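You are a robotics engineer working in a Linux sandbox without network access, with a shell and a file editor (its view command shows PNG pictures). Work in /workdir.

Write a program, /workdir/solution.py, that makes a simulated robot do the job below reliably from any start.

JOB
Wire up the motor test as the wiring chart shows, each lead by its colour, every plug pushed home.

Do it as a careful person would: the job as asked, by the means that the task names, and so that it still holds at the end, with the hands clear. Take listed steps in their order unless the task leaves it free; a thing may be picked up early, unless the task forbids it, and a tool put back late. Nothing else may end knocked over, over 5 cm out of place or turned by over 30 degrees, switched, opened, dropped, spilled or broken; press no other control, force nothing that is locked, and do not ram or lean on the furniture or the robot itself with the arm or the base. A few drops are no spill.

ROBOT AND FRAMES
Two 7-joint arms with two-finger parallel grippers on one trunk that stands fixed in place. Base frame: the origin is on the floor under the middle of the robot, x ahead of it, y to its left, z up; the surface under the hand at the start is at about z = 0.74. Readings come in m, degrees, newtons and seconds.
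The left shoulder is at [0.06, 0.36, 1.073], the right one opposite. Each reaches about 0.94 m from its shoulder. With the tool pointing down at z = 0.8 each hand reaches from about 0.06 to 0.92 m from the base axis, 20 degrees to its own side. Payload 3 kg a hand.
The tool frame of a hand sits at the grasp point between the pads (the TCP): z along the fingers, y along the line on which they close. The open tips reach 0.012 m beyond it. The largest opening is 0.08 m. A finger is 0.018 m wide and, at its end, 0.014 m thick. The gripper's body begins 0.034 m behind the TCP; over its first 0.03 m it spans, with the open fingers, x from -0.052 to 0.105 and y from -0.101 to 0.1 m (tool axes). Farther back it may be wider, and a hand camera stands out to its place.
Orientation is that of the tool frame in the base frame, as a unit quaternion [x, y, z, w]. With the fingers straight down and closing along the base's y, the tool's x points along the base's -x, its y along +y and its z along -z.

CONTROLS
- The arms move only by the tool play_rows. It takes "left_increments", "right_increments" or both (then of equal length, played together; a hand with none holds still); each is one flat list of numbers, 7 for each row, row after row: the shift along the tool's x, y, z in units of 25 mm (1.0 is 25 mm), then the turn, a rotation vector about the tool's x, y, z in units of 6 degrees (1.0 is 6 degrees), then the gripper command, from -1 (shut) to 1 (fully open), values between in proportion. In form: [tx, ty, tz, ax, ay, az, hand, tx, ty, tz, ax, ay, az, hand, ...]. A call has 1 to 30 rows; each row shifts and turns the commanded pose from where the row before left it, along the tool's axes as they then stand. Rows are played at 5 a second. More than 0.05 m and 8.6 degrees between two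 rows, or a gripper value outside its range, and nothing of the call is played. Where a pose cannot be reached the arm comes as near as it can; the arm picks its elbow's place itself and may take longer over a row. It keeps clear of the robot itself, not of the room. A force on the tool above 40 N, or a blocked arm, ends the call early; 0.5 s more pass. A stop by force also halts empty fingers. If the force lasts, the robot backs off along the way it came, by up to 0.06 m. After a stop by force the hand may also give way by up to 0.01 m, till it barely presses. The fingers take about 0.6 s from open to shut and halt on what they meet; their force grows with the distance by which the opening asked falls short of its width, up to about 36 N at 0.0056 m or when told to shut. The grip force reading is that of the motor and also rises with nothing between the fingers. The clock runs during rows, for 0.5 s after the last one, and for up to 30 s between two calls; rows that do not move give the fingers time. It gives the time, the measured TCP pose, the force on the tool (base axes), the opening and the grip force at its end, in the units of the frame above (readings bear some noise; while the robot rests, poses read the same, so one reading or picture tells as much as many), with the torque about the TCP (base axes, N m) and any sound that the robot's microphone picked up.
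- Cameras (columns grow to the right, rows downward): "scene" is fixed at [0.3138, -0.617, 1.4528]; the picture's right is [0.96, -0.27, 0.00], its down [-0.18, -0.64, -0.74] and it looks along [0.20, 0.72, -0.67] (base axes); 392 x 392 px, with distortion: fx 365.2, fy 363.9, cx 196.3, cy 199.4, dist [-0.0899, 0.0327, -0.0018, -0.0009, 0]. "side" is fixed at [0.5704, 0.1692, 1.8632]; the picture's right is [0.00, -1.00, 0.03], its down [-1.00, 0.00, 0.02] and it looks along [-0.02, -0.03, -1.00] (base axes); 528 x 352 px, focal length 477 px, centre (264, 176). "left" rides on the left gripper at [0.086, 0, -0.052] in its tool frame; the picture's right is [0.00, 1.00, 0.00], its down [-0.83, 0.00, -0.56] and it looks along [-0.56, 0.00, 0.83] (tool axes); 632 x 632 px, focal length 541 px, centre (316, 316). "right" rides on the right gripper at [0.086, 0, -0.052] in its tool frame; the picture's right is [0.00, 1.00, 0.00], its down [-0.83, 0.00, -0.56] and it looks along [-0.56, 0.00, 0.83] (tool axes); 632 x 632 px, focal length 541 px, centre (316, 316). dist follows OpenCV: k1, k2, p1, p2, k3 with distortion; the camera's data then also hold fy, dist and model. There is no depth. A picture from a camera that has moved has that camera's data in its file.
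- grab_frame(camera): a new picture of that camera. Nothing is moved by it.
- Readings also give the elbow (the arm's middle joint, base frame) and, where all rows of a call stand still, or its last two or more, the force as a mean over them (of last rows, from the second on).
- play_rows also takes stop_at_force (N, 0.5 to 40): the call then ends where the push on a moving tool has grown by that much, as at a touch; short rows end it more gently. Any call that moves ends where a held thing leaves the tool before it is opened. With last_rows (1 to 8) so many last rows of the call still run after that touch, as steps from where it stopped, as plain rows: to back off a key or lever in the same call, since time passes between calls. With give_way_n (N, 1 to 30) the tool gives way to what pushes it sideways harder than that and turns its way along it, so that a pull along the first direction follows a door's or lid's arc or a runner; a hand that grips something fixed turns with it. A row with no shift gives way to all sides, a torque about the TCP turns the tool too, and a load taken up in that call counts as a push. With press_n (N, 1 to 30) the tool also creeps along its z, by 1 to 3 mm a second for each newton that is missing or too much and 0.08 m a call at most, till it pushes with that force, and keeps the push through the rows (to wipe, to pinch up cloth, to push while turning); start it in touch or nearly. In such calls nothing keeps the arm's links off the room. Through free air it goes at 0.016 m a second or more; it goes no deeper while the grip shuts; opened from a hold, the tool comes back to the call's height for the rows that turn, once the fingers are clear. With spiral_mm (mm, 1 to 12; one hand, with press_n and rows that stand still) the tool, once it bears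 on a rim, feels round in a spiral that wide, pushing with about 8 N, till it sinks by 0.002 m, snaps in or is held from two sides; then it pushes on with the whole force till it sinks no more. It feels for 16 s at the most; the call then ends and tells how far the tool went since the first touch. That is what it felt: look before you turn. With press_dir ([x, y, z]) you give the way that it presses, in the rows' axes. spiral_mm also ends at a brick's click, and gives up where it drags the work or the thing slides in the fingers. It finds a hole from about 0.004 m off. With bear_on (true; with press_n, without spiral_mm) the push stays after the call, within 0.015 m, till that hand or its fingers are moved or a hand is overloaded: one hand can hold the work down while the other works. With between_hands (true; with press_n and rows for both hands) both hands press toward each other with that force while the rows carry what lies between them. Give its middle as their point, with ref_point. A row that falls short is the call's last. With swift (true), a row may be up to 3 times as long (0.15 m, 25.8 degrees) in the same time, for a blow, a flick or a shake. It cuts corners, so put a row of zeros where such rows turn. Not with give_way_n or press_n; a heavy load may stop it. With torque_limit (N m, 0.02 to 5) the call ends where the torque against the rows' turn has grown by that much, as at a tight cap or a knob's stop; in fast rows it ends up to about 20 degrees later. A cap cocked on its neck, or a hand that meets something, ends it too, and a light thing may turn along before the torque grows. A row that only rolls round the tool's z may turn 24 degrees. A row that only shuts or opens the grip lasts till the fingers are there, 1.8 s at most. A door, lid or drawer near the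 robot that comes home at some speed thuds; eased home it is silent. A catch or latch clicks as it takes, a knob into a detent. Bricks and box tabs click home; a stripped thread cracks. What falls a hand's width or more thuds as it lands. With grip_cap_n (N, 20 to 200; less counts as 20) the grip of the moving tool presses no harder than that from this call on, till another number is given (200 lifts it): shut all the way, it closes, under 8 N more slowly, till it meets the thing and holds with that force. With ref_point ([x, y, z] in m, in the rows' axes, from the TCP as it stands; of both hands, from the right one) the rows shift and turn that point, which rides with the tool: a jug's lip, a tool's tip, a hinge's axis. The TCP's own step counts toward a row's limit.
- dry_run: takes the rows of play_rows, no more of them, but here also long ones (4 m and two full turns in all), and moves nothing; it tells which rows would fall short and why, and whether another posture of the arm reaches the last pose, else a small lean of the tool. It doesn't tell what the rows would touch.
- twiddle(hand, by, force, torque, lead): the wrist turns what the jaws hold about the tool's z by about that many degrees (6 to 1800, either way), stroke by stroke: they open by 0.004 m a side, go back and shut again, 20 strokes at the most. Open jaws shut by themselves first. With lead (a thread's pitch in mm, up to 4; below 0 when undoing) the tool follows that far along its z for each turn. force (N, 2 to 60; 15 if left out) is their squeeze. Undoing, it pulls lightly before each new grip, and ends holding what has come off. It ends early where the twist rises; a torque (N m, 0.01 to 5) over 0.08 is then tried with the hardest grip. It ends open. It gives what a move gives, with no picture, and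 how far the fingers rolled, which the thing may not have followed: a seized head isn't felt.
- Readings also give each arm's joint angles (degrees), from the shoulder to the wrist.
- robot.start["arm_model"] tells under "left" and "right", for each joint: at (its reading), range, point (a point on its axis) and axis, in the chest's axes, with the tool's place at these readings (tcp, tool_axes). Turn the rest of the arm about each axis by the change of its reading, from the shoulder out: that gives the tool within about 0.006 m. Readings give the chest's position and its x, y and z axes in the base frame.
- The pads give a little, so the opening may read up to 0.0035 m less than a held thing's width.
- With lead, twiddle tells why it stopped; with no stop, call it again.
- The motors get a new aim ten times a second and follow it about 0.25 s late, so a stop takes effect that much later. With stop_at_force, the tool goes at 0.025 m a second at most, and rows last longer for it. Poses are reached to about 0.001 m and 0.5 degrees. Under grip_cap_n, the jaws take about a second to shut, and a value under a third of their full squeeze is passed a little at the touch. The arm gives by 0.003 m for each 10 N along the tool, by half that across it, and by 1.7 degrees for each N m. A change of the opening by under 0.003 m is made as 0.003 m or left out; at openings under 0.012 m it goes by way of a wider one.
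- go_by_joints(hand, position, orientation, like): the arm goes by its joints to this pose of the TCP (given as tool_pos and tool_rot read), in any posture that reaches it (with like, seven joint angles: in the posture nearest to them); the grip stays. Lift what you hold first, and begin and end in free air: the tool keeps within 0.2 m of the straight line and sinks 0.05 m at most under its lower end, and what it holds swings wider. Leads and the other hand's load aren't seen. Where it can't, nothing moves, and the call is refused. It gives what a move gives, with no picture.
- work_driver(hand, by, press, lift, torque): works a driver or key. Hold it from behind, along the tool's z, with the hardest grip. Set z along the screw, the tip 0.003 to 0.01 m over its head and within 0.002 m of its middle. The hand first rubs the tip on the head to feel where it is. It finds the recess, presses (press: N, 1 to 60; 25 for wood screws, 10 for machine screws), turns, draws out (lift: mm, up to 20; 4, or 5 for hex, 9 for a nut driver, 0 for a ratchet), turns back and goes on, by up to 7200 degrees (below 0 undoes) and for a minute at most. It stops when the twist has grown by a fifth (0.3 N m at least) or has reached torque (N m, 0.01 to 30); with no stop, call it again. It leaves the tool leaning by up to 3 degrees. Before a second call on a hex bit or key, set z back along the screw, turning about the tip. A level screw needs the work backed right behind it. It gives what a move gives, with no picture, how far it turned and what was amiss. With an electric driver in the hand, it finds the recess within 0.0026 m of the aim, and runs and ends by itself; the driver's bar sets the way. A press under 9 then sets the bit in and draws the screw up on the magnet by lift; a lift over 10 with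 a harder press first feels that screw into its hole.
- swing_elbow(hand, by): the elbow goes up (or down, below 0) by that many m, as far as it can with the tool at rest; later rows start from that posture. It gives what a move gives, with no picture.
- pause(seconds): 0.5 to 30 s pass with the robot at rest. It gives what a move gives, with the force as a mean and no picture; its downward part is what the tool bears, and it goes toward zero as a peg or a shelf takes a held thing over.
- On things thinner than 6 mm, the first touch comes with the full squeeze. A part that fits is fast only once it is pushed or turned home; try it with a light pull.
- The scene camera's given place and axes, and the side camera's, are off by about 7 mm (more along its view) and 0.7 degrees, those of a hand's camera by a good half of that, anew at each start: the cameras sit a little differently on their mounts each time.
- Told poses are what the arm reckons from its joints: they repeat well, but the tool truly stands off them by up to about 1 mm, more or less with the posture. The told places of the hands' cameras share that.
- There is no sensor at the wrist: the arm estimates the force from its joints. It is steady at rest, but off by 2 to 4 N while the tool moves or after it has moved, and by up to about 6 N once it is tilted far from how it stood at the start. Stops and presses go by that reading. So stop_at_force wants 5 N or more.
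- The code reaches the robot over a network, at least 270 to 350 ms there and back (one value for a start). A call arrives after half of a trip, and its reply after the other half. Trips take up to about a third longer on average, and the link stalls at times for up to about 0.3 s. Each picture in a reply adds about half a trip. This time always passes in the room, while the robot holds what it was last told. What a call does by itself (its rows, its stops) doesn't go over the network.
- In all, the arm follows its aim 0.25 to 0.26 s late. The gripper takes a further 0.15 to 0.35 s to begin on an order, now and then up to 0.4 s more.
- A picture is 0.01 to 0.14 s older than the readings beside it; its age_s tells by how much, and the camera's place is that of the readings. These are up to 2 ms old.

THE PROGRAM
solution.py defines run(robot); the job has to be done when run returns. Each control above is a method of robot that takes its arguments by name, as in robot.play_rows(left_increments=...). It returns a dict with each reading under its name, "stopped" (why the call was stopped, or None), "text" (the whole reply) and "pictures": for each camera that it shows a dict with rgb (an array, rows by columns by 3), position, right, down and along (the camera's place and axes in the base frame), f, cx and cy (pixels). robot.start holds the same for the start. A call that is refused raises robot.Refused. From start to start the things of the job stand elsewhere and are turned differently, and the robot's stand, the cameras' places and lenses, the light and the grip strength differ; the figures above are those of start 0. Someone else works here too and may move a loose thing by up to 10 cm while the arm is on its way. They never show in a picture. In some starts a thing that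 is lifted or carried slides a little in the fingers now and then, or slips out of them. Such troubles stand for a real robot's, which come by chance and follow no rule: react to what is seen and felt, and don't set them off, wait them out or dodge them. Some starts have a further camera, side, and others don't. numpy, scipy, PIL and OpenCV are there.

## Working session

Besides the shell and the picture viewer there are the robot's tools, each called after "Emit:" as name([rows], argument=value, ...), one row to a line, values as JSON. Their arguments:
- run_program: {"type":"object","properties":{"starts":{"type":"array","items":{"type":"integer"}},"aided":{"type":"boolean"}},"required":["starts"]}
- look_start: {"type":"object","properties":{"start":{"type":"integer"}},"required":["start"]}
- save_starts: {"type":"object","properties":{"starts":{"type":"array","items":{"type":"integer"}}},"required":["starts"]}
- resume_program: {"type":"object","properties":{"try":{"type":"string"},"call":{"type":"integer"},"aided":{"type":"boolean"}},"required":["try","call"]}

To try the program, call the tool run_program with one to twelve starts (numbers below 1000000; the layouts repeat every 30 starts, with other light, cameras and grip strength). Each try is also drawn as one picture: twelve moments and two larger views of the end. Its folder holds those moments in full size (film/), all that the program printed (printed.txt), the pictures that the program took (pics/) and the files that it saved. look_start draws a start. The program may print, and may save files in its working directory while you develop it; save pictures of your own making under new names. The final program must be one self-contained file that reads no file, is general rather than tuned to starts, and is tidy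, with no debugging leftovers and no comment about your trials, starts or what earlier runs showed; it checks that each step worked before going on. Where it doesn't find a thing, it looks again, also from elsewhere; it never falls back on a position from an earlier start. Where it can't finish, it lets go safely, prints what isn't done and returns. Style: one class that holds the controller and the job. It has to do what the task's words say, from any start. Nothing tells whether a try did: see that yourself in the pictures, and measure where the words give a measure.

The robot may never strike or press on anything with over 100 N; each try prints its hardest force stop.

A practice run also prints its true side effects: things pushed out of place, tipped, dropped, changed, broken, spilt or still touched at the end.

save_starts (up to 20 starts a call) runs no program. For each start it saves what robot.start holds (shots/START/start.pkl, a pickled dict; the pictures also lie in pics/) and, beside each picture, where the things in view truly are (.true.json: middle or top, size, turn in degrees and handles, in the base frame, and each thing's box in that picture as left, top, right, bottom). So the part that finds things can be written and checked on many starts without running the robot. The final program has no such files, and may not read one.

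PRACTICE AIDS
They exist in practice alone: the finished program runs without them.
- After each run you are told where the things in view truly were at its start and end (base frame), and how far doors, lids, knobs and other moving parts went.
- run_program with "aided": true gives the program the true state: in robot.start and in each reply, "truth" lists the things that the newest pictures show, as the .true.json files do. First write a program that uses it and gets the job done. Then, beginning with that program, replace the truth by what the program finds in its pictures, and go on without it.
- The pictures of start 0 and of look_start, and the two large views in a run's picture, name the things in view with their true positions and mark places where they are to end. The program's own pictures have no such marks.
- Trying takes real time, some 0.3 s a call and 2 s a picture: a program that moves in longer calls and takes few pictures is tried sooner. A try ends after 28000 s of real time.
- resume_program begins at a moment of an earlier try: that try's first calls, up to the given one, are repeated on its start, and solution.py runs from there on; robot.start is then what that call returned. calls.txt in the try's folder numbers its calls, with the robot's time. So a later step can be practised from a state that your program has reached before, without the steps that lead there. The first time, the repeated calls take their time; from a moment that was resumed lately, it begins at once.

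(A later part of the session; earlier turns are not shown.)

View /workdir/v/a.png

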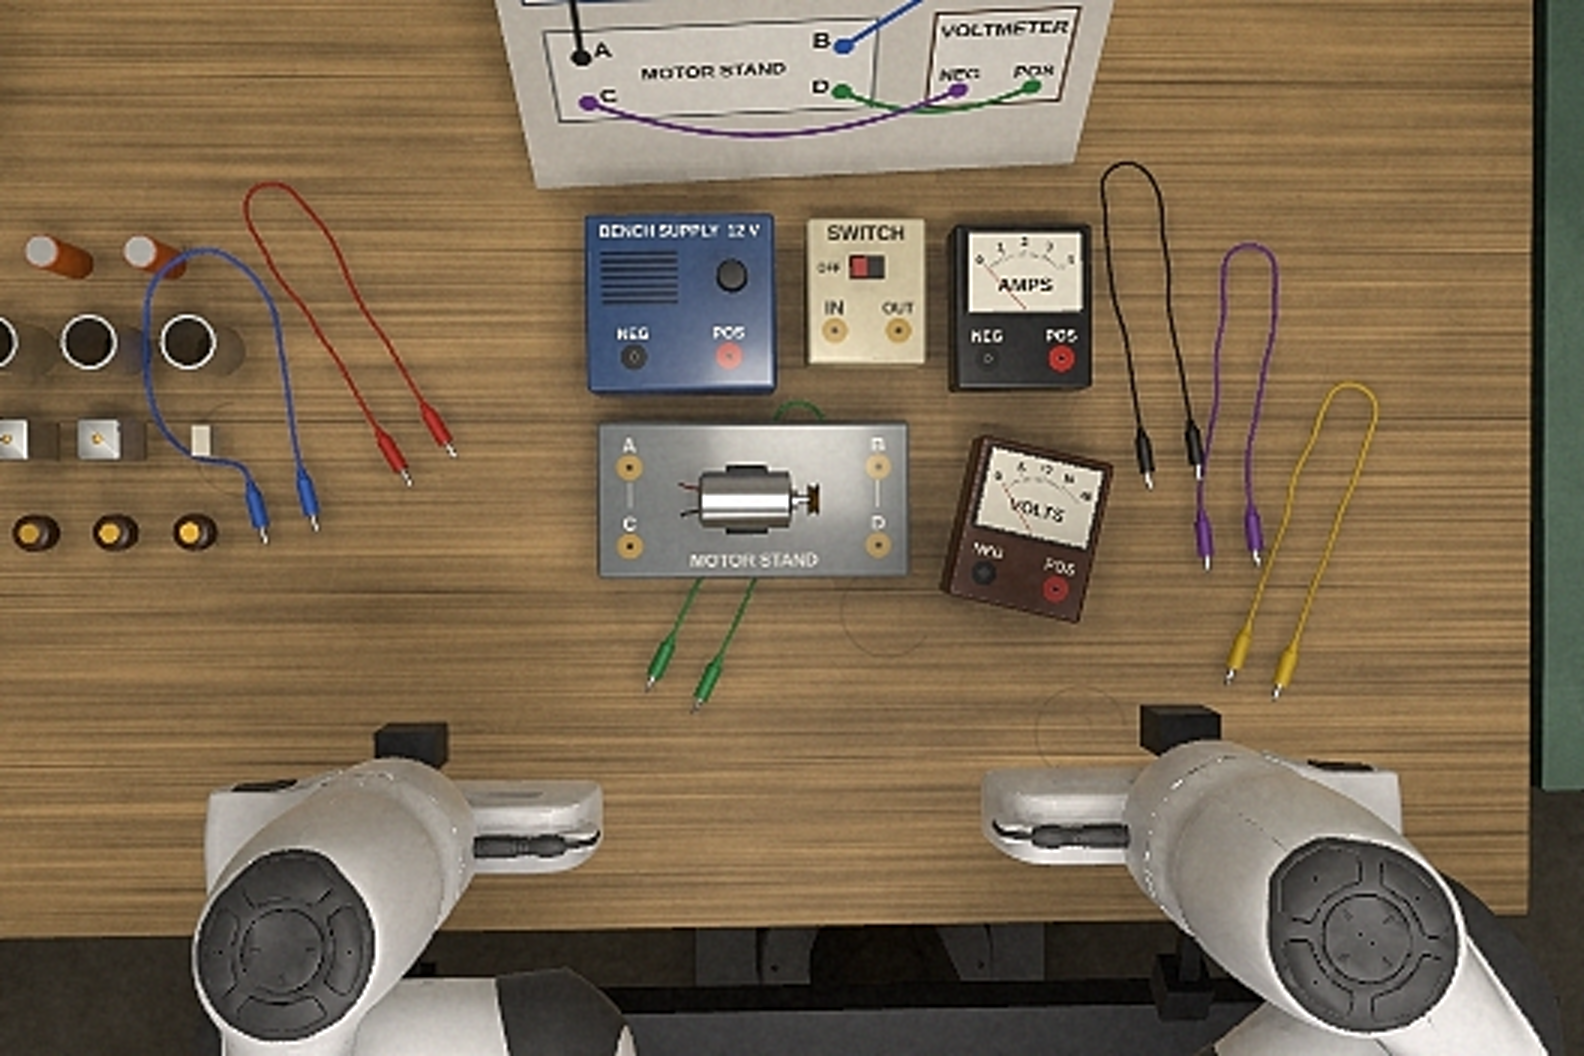

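View /workdir/v/b.png

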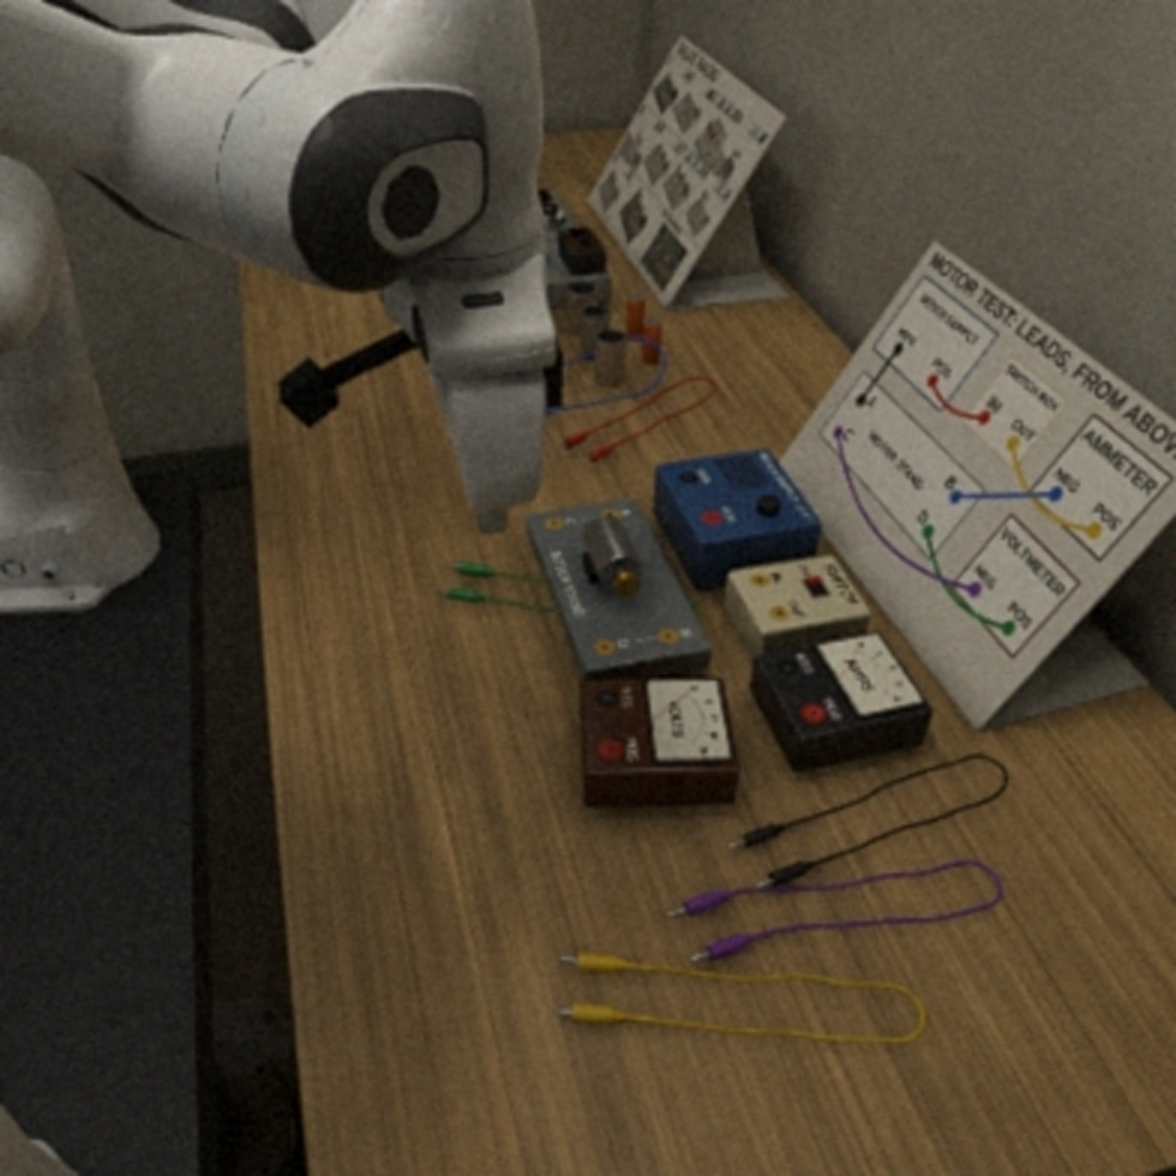

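```bash
cd /workdir; python3 -c "
import pickle,cv2,numpy as np,json
def rect(p,z=0.745,x0=0.3,x1=1.05,y0=-0.6,y1=0.7,res=0.0017):
    xs=np.arange(x1,x0,-res);ys=np.arange(y1,y0,-res)
    X,Y=np.meshgrid(xs,ys,indexing='ij')
    P=np.stack([X,Y,np.full_like(X,z)],-1)-p['position']
    u=P@p['right']/(P@p['along'])*p['f']+p['cx'];v=P@p['down']/(P@p['along'])*p['f']+p['cy']
    return cv2.remap(p['rgb'][...,::-1].copy(),u.astype('f4'),v.astype('f4'),cv2.INTER_CUBIC)
for k in range(5):
    ims=[]
    for s in range(6*k,6*k+6):
        d=pickle.load(open(f'shots/{s}/start.pkl','rb'))
        i=rect(d['pictures']['side']);cv2.putText(i,str(s),(5,25),0,0.9,(0,255,255),2);ims.append(i)
    cv2.imwrite(f'v/side{k}.png',np.vstack([np.hstack(ims[i:i+2]) for i in (0,2,4)]))
"
```

```text
(no output)
```

View /workdir/v/side0.png

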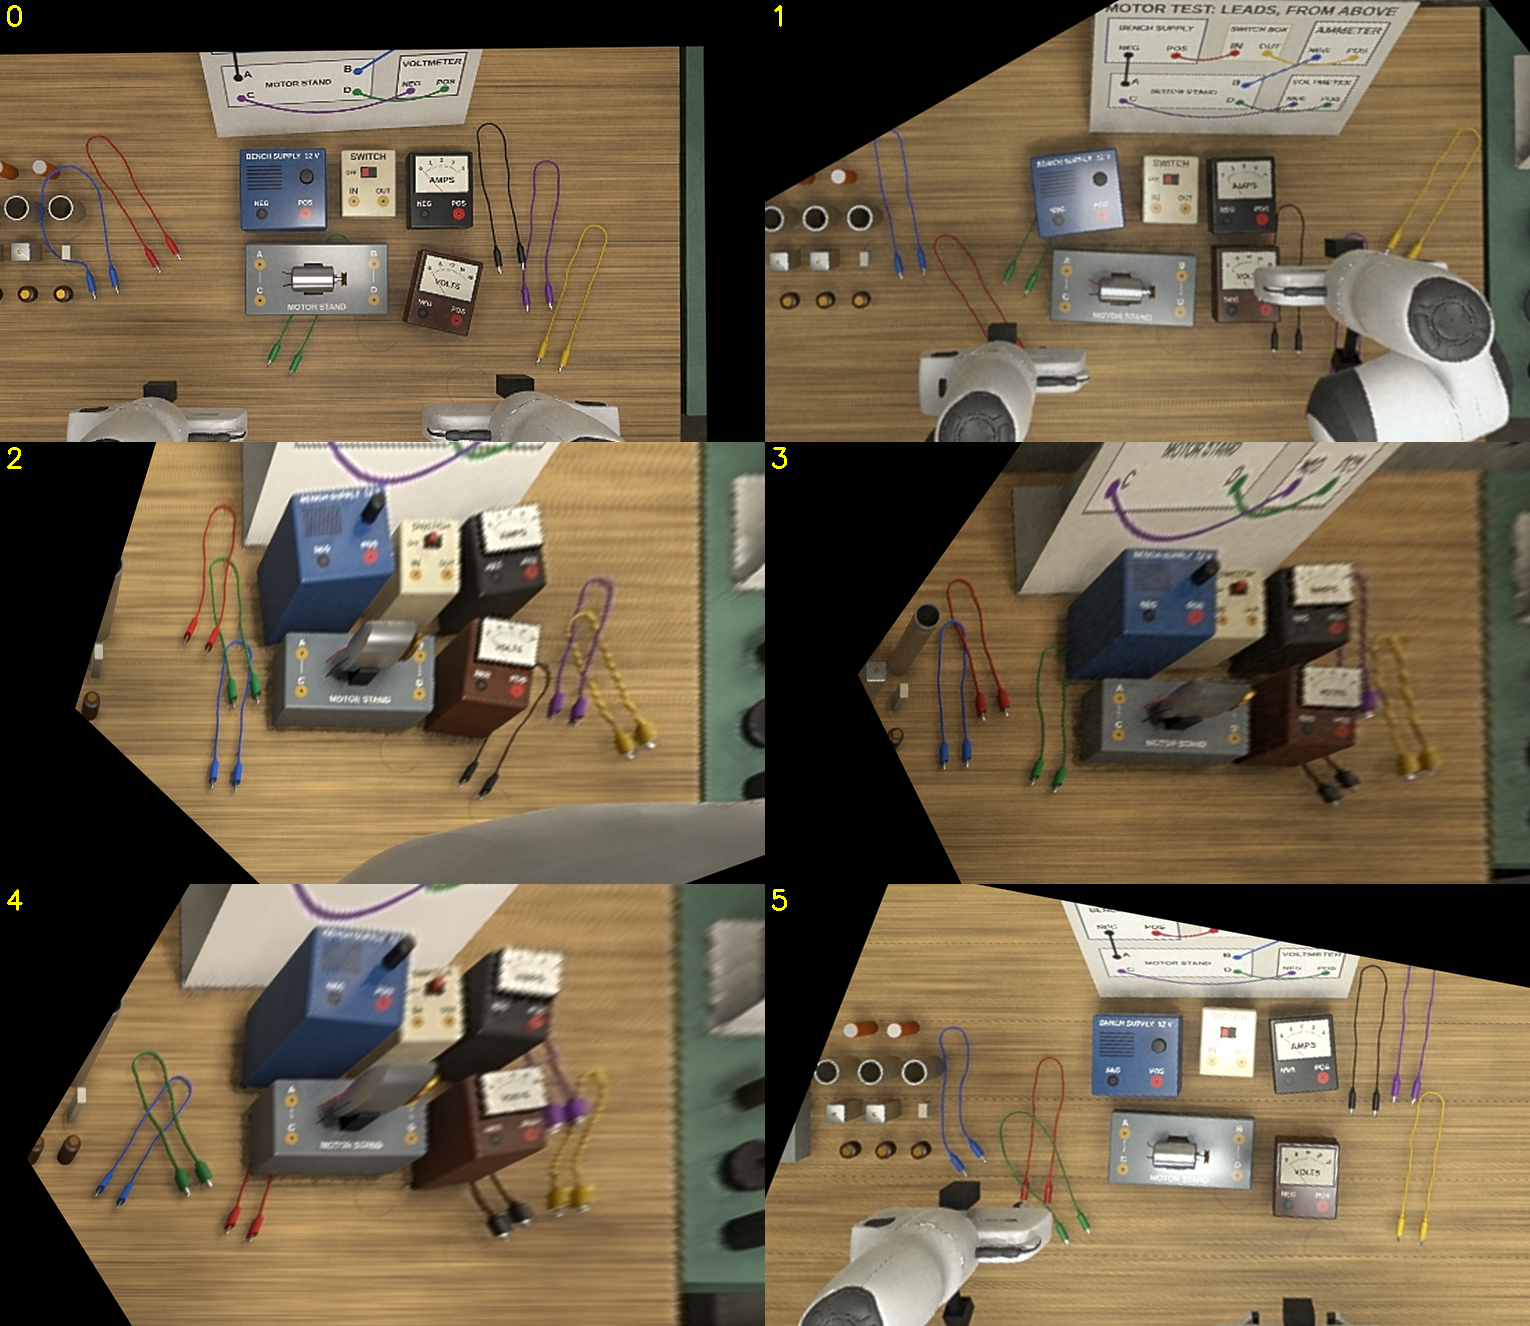

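View /workdir/v/side1.png

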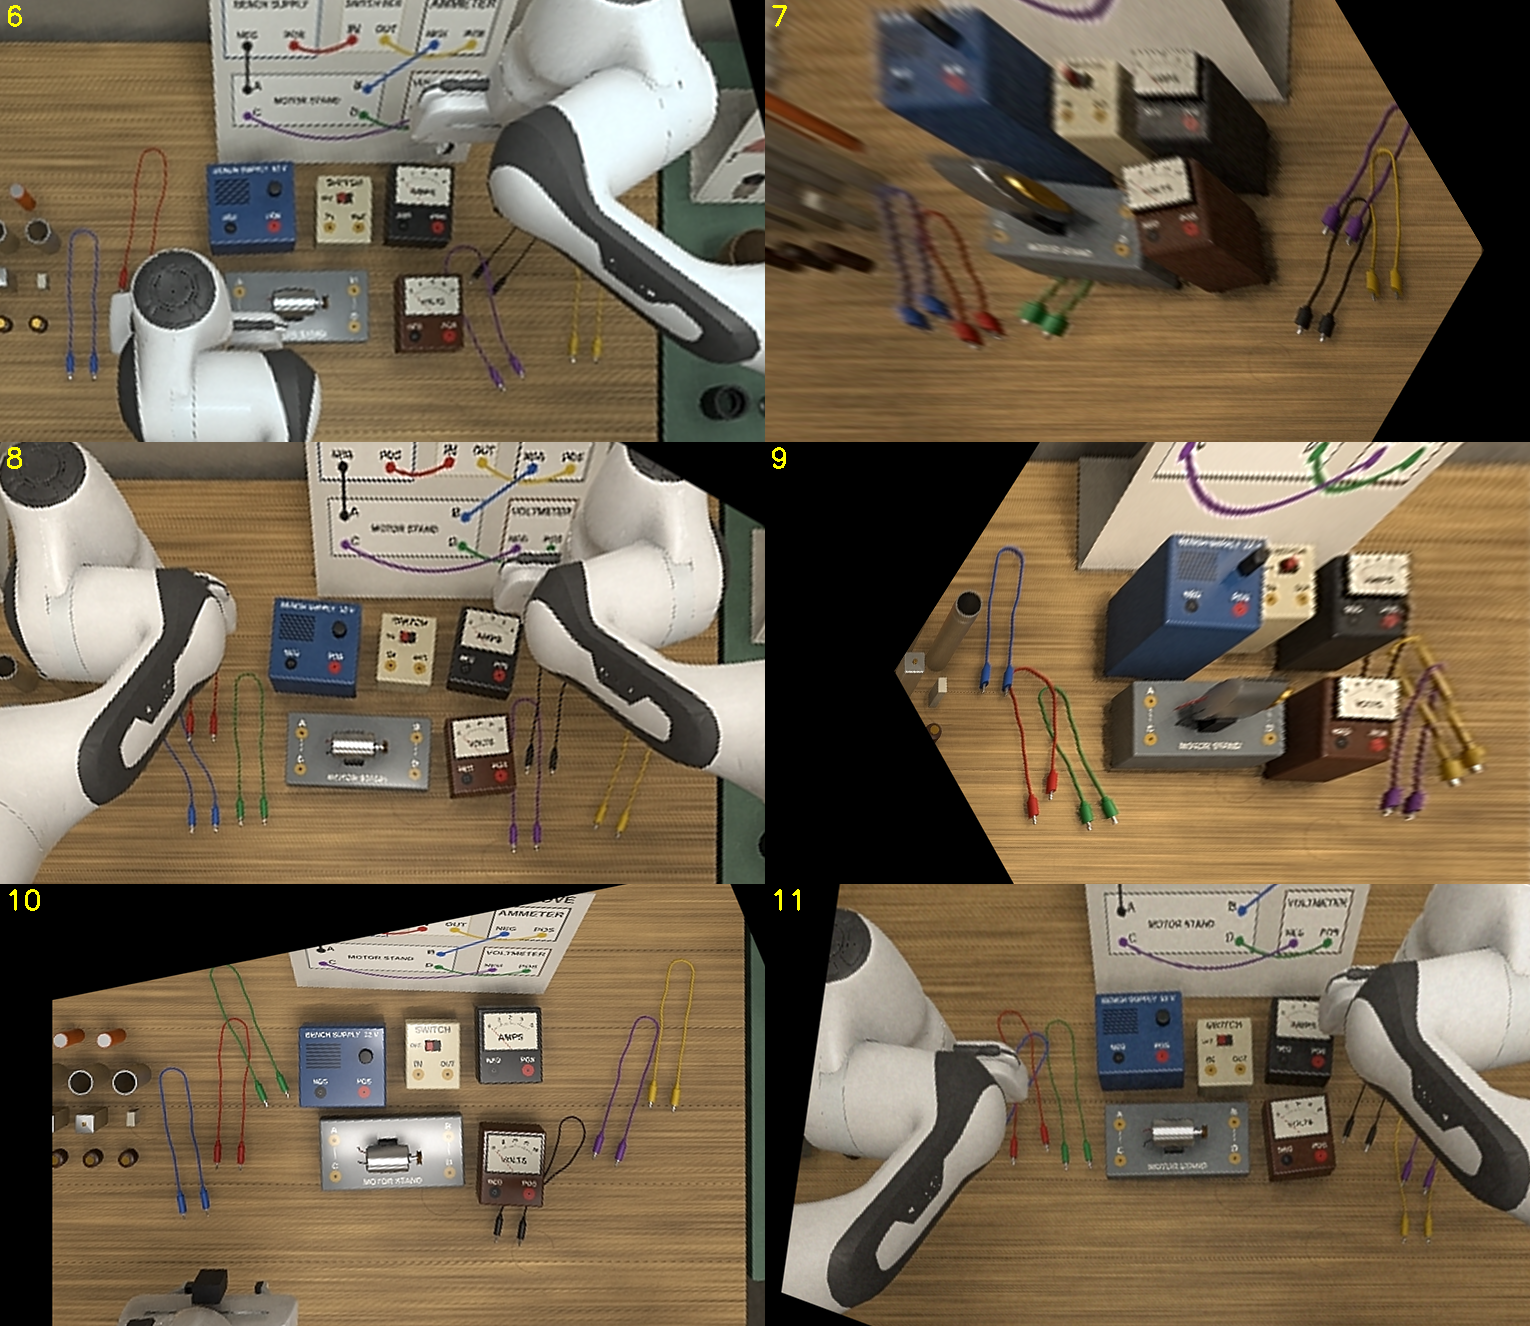

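View /workdir/v/side2.png

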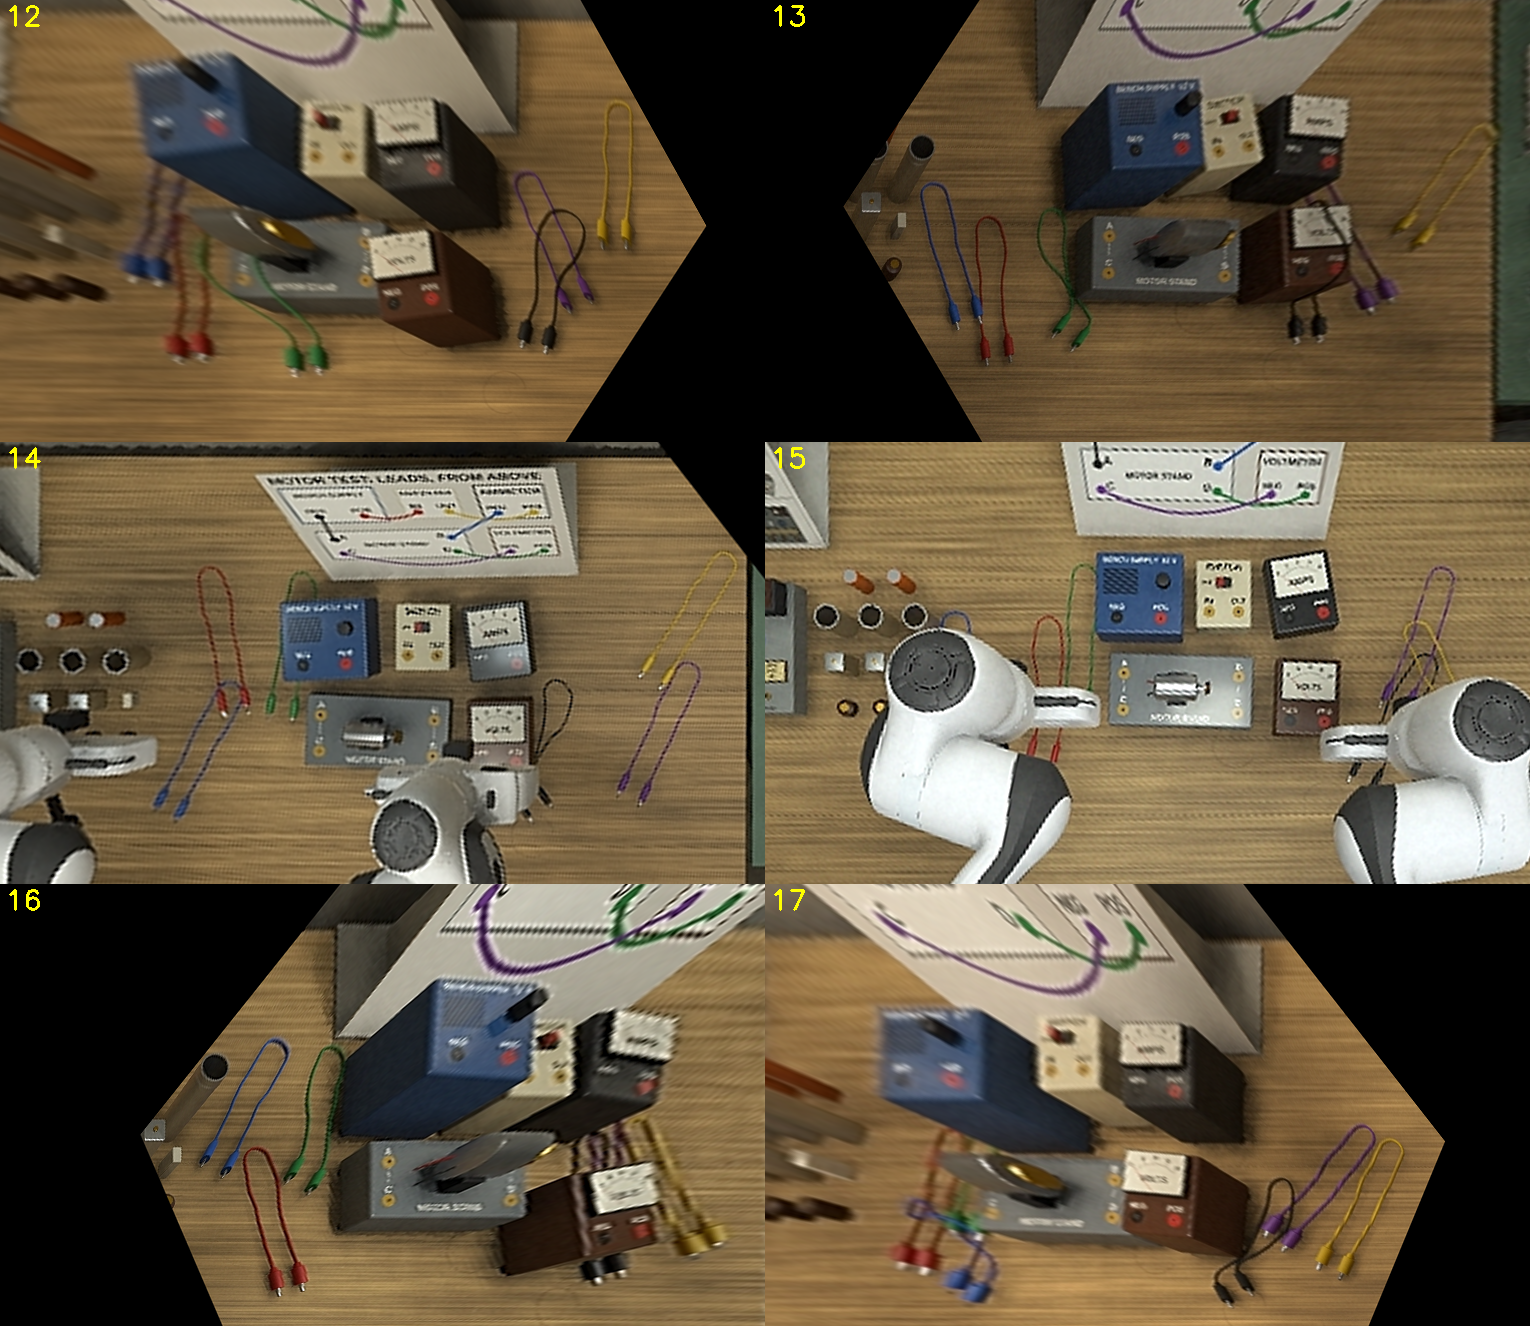

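View /workdir/v/side3.png

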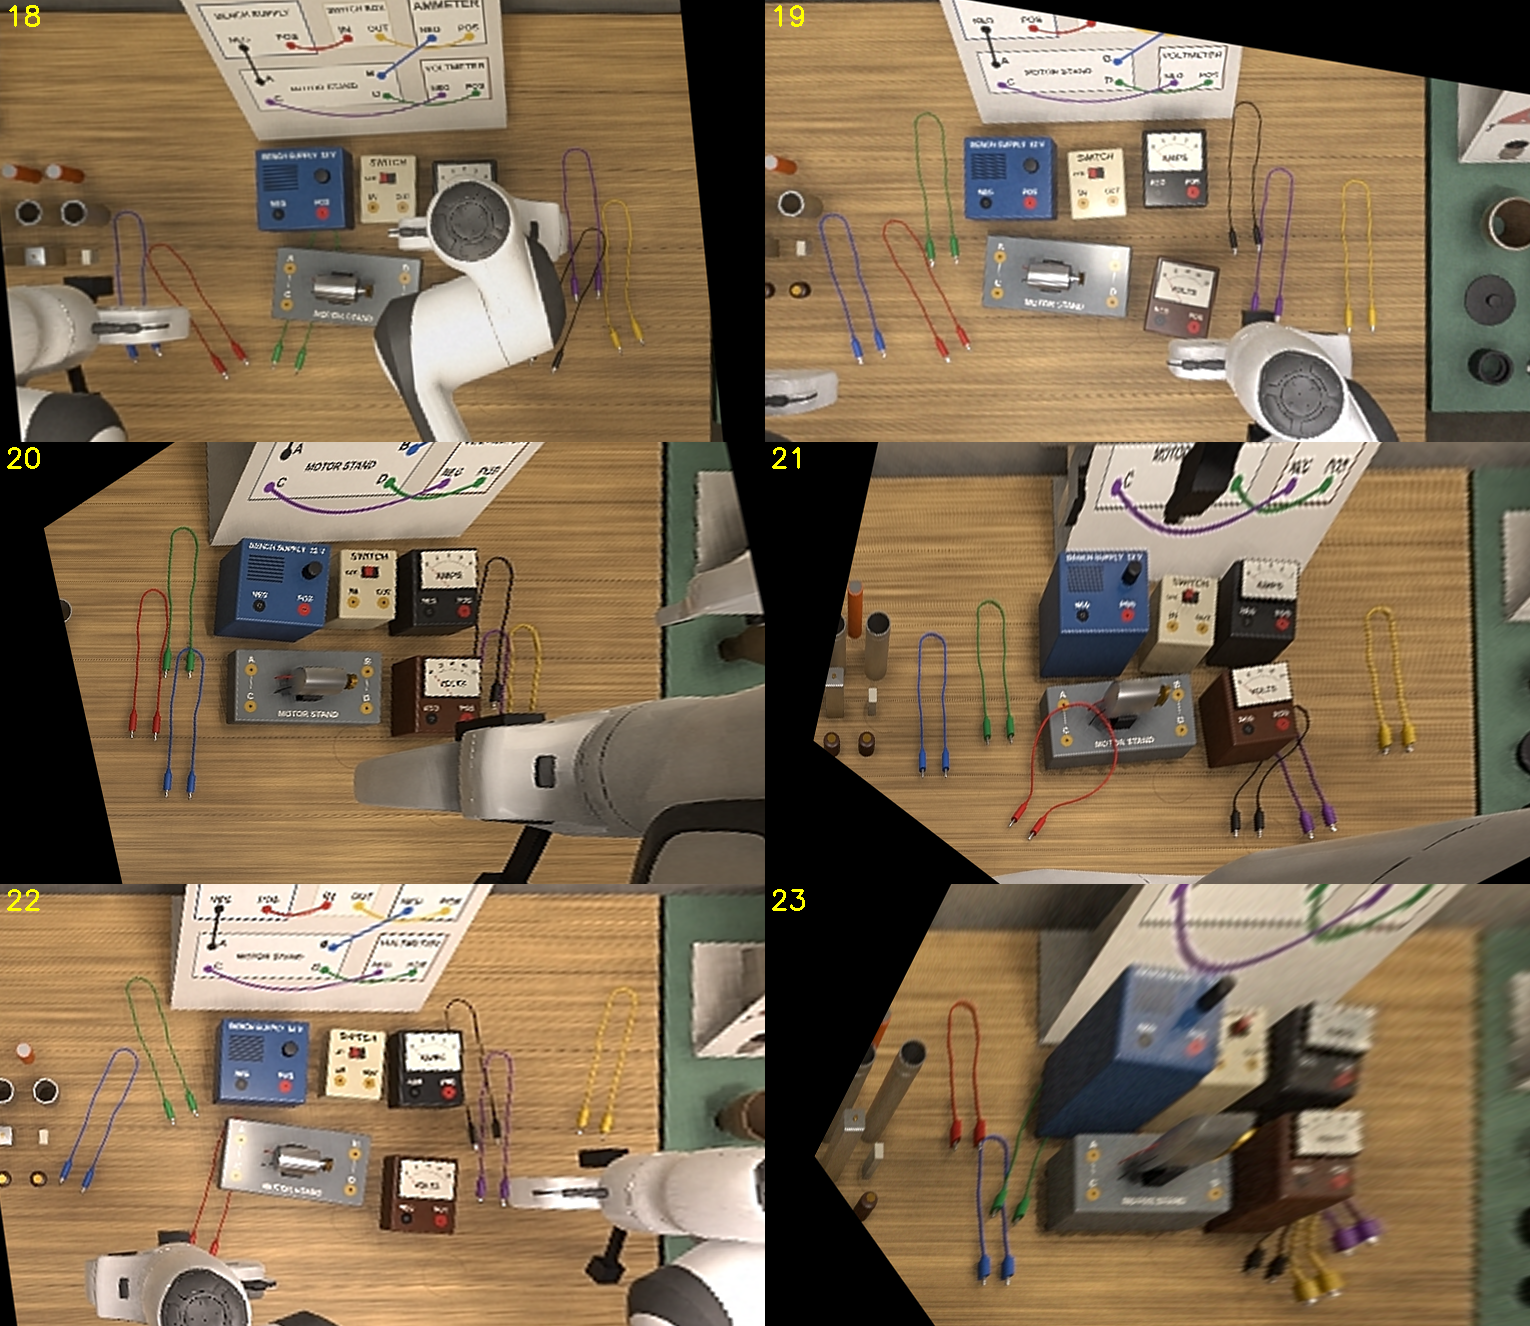

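View /workdir/v/side4.png

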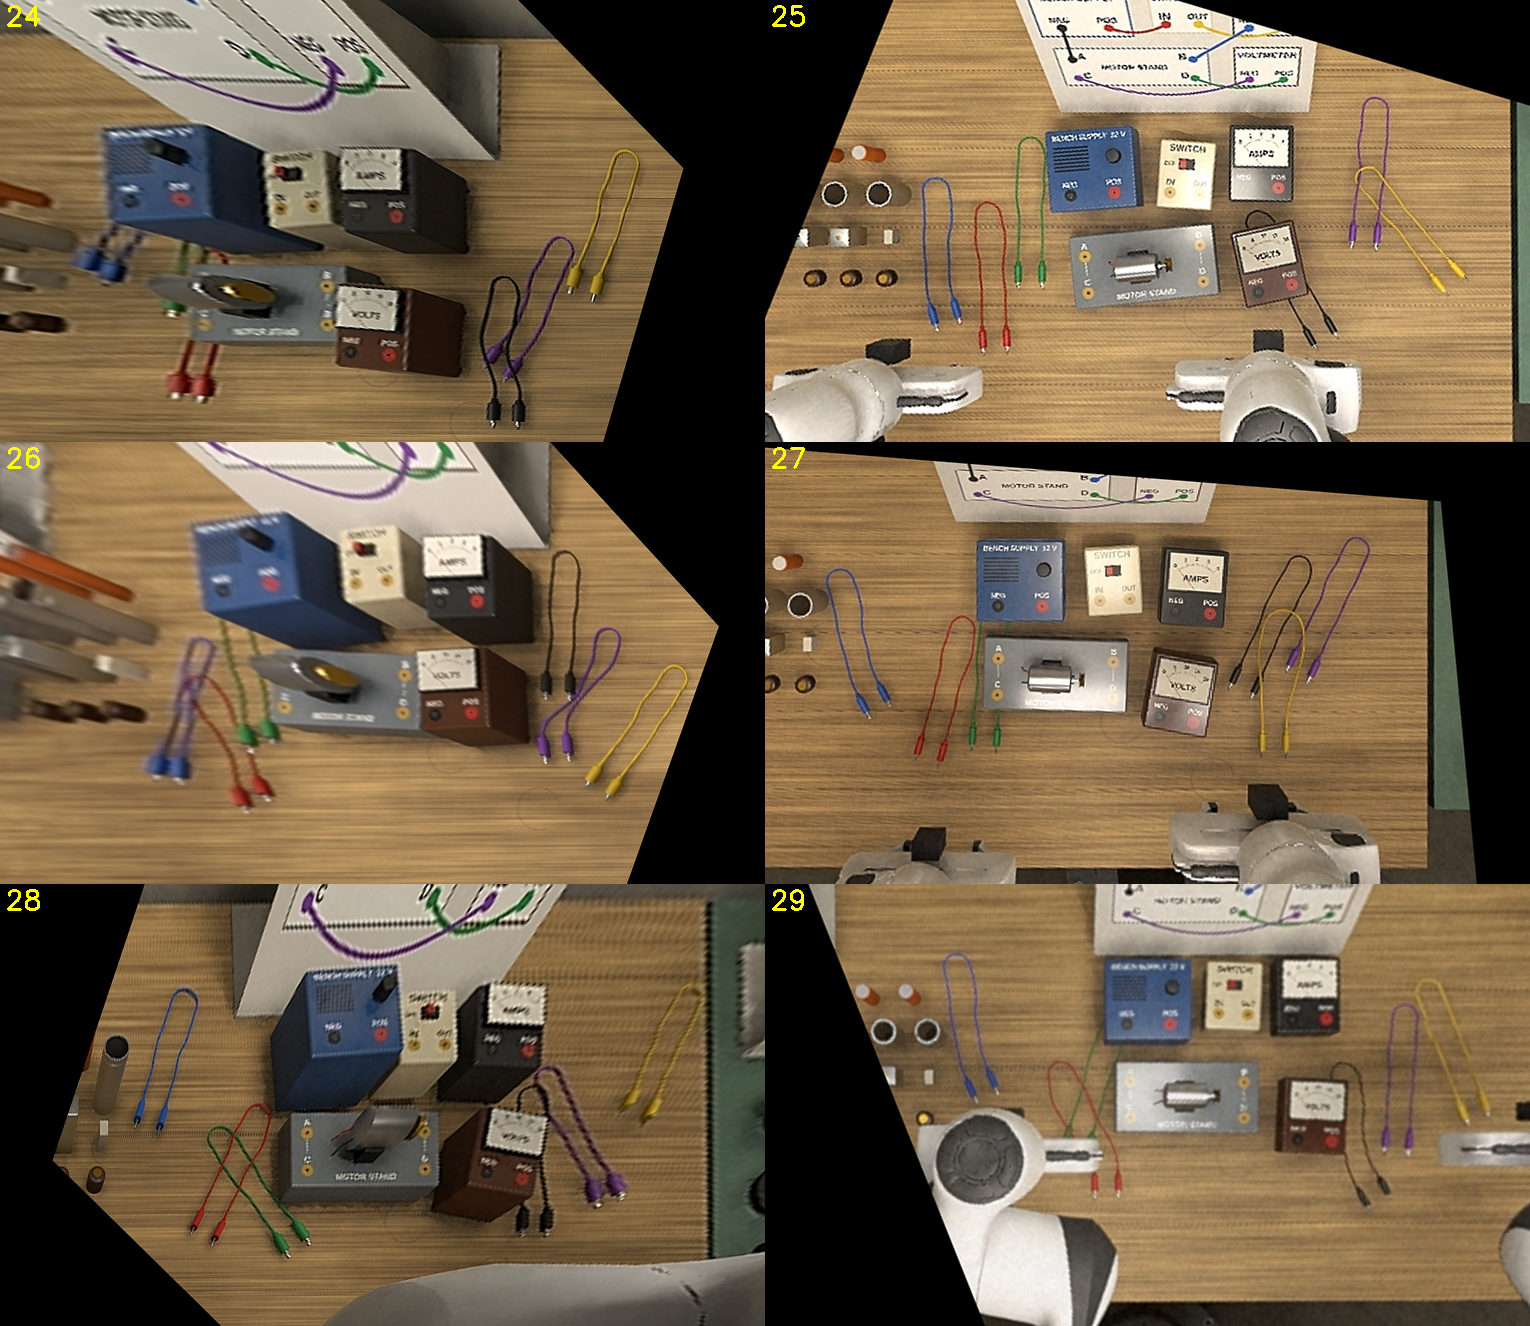

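```bash
cd /workdir; python3 -c "
import json,glob,numpy as np
for s in range(30):
    t=json.load(open(f'shots/{s}/pics/000_side.true.json'))['things']
    o=[]
    for c in 'blue red green black purple yellow'.split():
        ps=[x for x in t if x['name']==c+' plug']
        l=[x for x in t if x['name']==c+' lead']
        o.append(c[:3]+' '+('%.2f,%.2f,%4d'%(np.mean([p['centre'][0] for p in ps]),np.mean([p['centre'][1] for p in ps]),ps[0]['yaw']) if ps else '-')+('*%d'%len(ps) if len(ps)!=2 else '')+(' ^%.3f'%l[0]['top_z'] if l and l[0]['top_z']>0.752 else '')+''.join(' !z%.3f t%d'%(p['centre'][2],p['tilt']) for p in ps if p['centre'][2]>0.747 or p['tilt']!=90))
    print(s,' | '.join(o), set(x['name'] for x in t if 'plug' not in x['name'] and 'lead' not in x['name']) or '')
"
python3 -c "
import cv2,numpy as np
ims=[cv2.imread(f'shots/{s}/pics/000_scene.png') for s in (1,2,3,4,5,6,7,8,9,10,11,12)]
cv2.imwrite('v/a.png',np.vstack([np.hstack(ims[i:i+4]) for i in (0,4,8)]))"
```

```text
0 blu 0.56,0.52, -76 ^0.778 | red 0.61,0.42, -59 | gre 0.43,0.21,-116 | bla 0.60,-0.17, -81 | pur -*0 | yel 0.44,-0.25,-110 
1 blu 0.60,0.45, -79 | red 0.45,0.28, -60 | gre 0.58,0.27,-116 | bla 0.46,-0.18, -92 | pur -*0 | yel 0.62,-0.38,-122 
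2 blu 0.48,0.31, -97 | red 0.72,0.35,-116 | gre 0.62,0.28, -82 !z0.746 t89 !z0.746 t89 | bla 0.47,-0.12,-121 | pur -*0 | yel 0.54,-0.39, -64 
3 blu 0.52,0.37, -90 | red 0.61,0.31, -81 | gre 0.48,0.21,-109 | bla 0.46,-0.29, -51 | pur -*0 | yel 0.50,-0.43, -78 
4 blu 0.53,0.51,-124 | red 0.47,0.29,-111 | gre 0.55,0.37, -68 | bla 0.48,-0.16, -58 | pur -*0 | yel 0.51,-0.27, -85 
5 blu 0.58,0.36, -53 | red 0.52,0.24, -96 | gre 0.46,0.18, -63 ^0.754 | bla 0.68,-0.32, -94 | pur -*0 | yel 0.46,-0.40, -99 
6 blu 0.42,0.56, -90 | red 0.56,0.47, -99 | gre 0.35,0.33, -59 | bla 0.57,-0.13,-130 | pur -*0 ^0.754 | yel 0.45,-0.29, -95 
7 blu 0.50,0.41, -61 | red 0.48,0.32, -64 | gre 0.49,0.22,-120 | bla 0.49,-0.24,-108 | pur -*0 | yel 0.56,-0.36, -87 
8 blu 0.40,0.36, -89 | red 0.56,0.36, -92 | gre 0.41,0.27, -88 | bla 0.50,-0.22, -98 | pur -*0 | yel 0.40,-0.34,-110 
9 blu 0.65,0.32, -97 | red 0.45,0.24, -82 | gre 0.42,0.15, -76 | bla 0.58,-0.31,-107 | pur -*0 | yel 0.50,-0.47, -70 
10 blu 0.52,0.37, -80 | red 0.60,0.31, -93 | gre 0.71,0.24, -67 | bla 0.47,-0.16,-100 | pur -*0 | yel 0.70,-0.43, -99 
11 blu 0.59,0.35,-123 | red 0.61,0.25, -92 | gre 0.59,0.17, -85 | bla 0.62,-0.31,-110 | pur -*0 | yel 0.46,-0.40, -92 
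12 blu 0.58,0.43, -97 | red 0.45,0.36, -85 | gre 0.43,0.17, -85 ^0.784 | bla 0.47,-0.22,-103 ^0.755 | pur -*0 | yel 0.65,-0.35, -90 
13 blu 0.52,0.35, -75 | red 0.46,0.30, -82 | gre 0.49,0.18,-125 | bla 0.50,-0.23, -86 ^0.812 | pur -*0 | yel 0.66,-0.41,-128 
14 blu 0.43,0.41,-117 | red 0.61,0.30, -79 | gre 0.60,0.22, -98 | bla 0.44,-0.21, -56 | pur -*0 | yel 0.66,-0.42,-122 
15 blu 0.53,0.37, -66 | red 0.52,0.23,-105 | gre 0.61,0.17, -93 | bla 0.48,-0.32,-119 | pur -*0 | yel 0.53,-0.51, -63 
16 blu 0.58,0.34,-118 | red 0.38,0.22, -78 | gre 0.55,0.19,-119 | bla 0.40,-0.31, -71 | pur -*0 | yel 0.44,-0.47, -63 
17 blu 0.36,0.36,-125 ^0.754 | red 0.41,0.44,-102 | gre 0.47,0.35, -93 | bla 0.36,-0.10, -59 | pur -*0 | yel 0.41,-0.27,-115 
18 blu 0.46,0.44, -69 | red 0.44,0.29, -56 | gre 0.44,0.20,-106 | bla 0.45,-0.24,-112 | pur -*0 | yel 0.48,-0.38, -68 
19 blu 0.45,0.52, -73 | red 0.45,0.38, -63 | gre 0.61,0.40, -83 | bla 0.62,-0.11, -82 | pur -*0 | yel 0.49,-0.31, -89 
20 blu 0.47,0.40, -95 | red 0.57,0.46, -95 | gre 0.67,0.40, -96 | bla 0.62,-0.11, -98 | pur -*0 | yel 0.51,-0.20, -65 
21 blu 0.51,0.42, -90 | red 0.41,0.26,-126 ^0.785 | gre 0.57,0.31, -87 | bla 0.40,-0.12, -89 | pur -*0 | yel 0.55,-0.38, -85 
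22 blu 0.55,0.57,-113 | red 0.43,0.36,-107 | gre 0.67,0.39, -71 | bla 0.62,-0.12, -78 | pur -*0 | yel 0.64,-0.30,-104 
23 blu 0.39,0.31, -90 | red 0.62,0.36, -90 | gre 0.50,0.29,-111 !z0.746 t89 | bla 0.40,-0.14,-107 | pur -*0 | yel 0.36,-0.23, -69 
24 blu 0.59,0.49,-117 | red 0.39,0.35, -97 | gre 0.53,0.35, -92 | bla 0.35,-0.17, -93 ^0.754 | pur -*0 | yel 0.56,-0.30,-107 
25 blu 0.53,0.39, -73 | red 0.49,0.30, -87 | gre 0.60,0.24, -90 | bla 0.50,-0.24, -60 | pur -*0 | yel 0.59,-0.46, -52 
26 blu 0.50,0.42,-102 | red 0.46,0.27, -69 | gre 0.56,0.26, -75 | bla 0.64,-0.25, -92 | pur -*0 | yel 0.47,-0.32,-124 
27 blu 0.62,0.52, -62 | red 0.53,0.42,-105 | gre 0.55,0.33, -94 | bla 0.65,-0.11,-115 | pur -*0 | yel 0.54,-0.16, -92 ^0.754 
28 blu 0.65,0.44,-107 | red 0.47,0.35,-115 | gre 0.45,0.20, -60 | bla 0.47,-0.21, -92 | pur -*0 | yel 0.66,-0.39,-117 
29 blu 0.70,0.34, -66 | red 0.53,0.13, -89 ^0.754 | gre 0.61,0.17,-108 | bla 0.52,-0.33, -60 | pur -*0 | yel 0.66,-0.50, -70 
```

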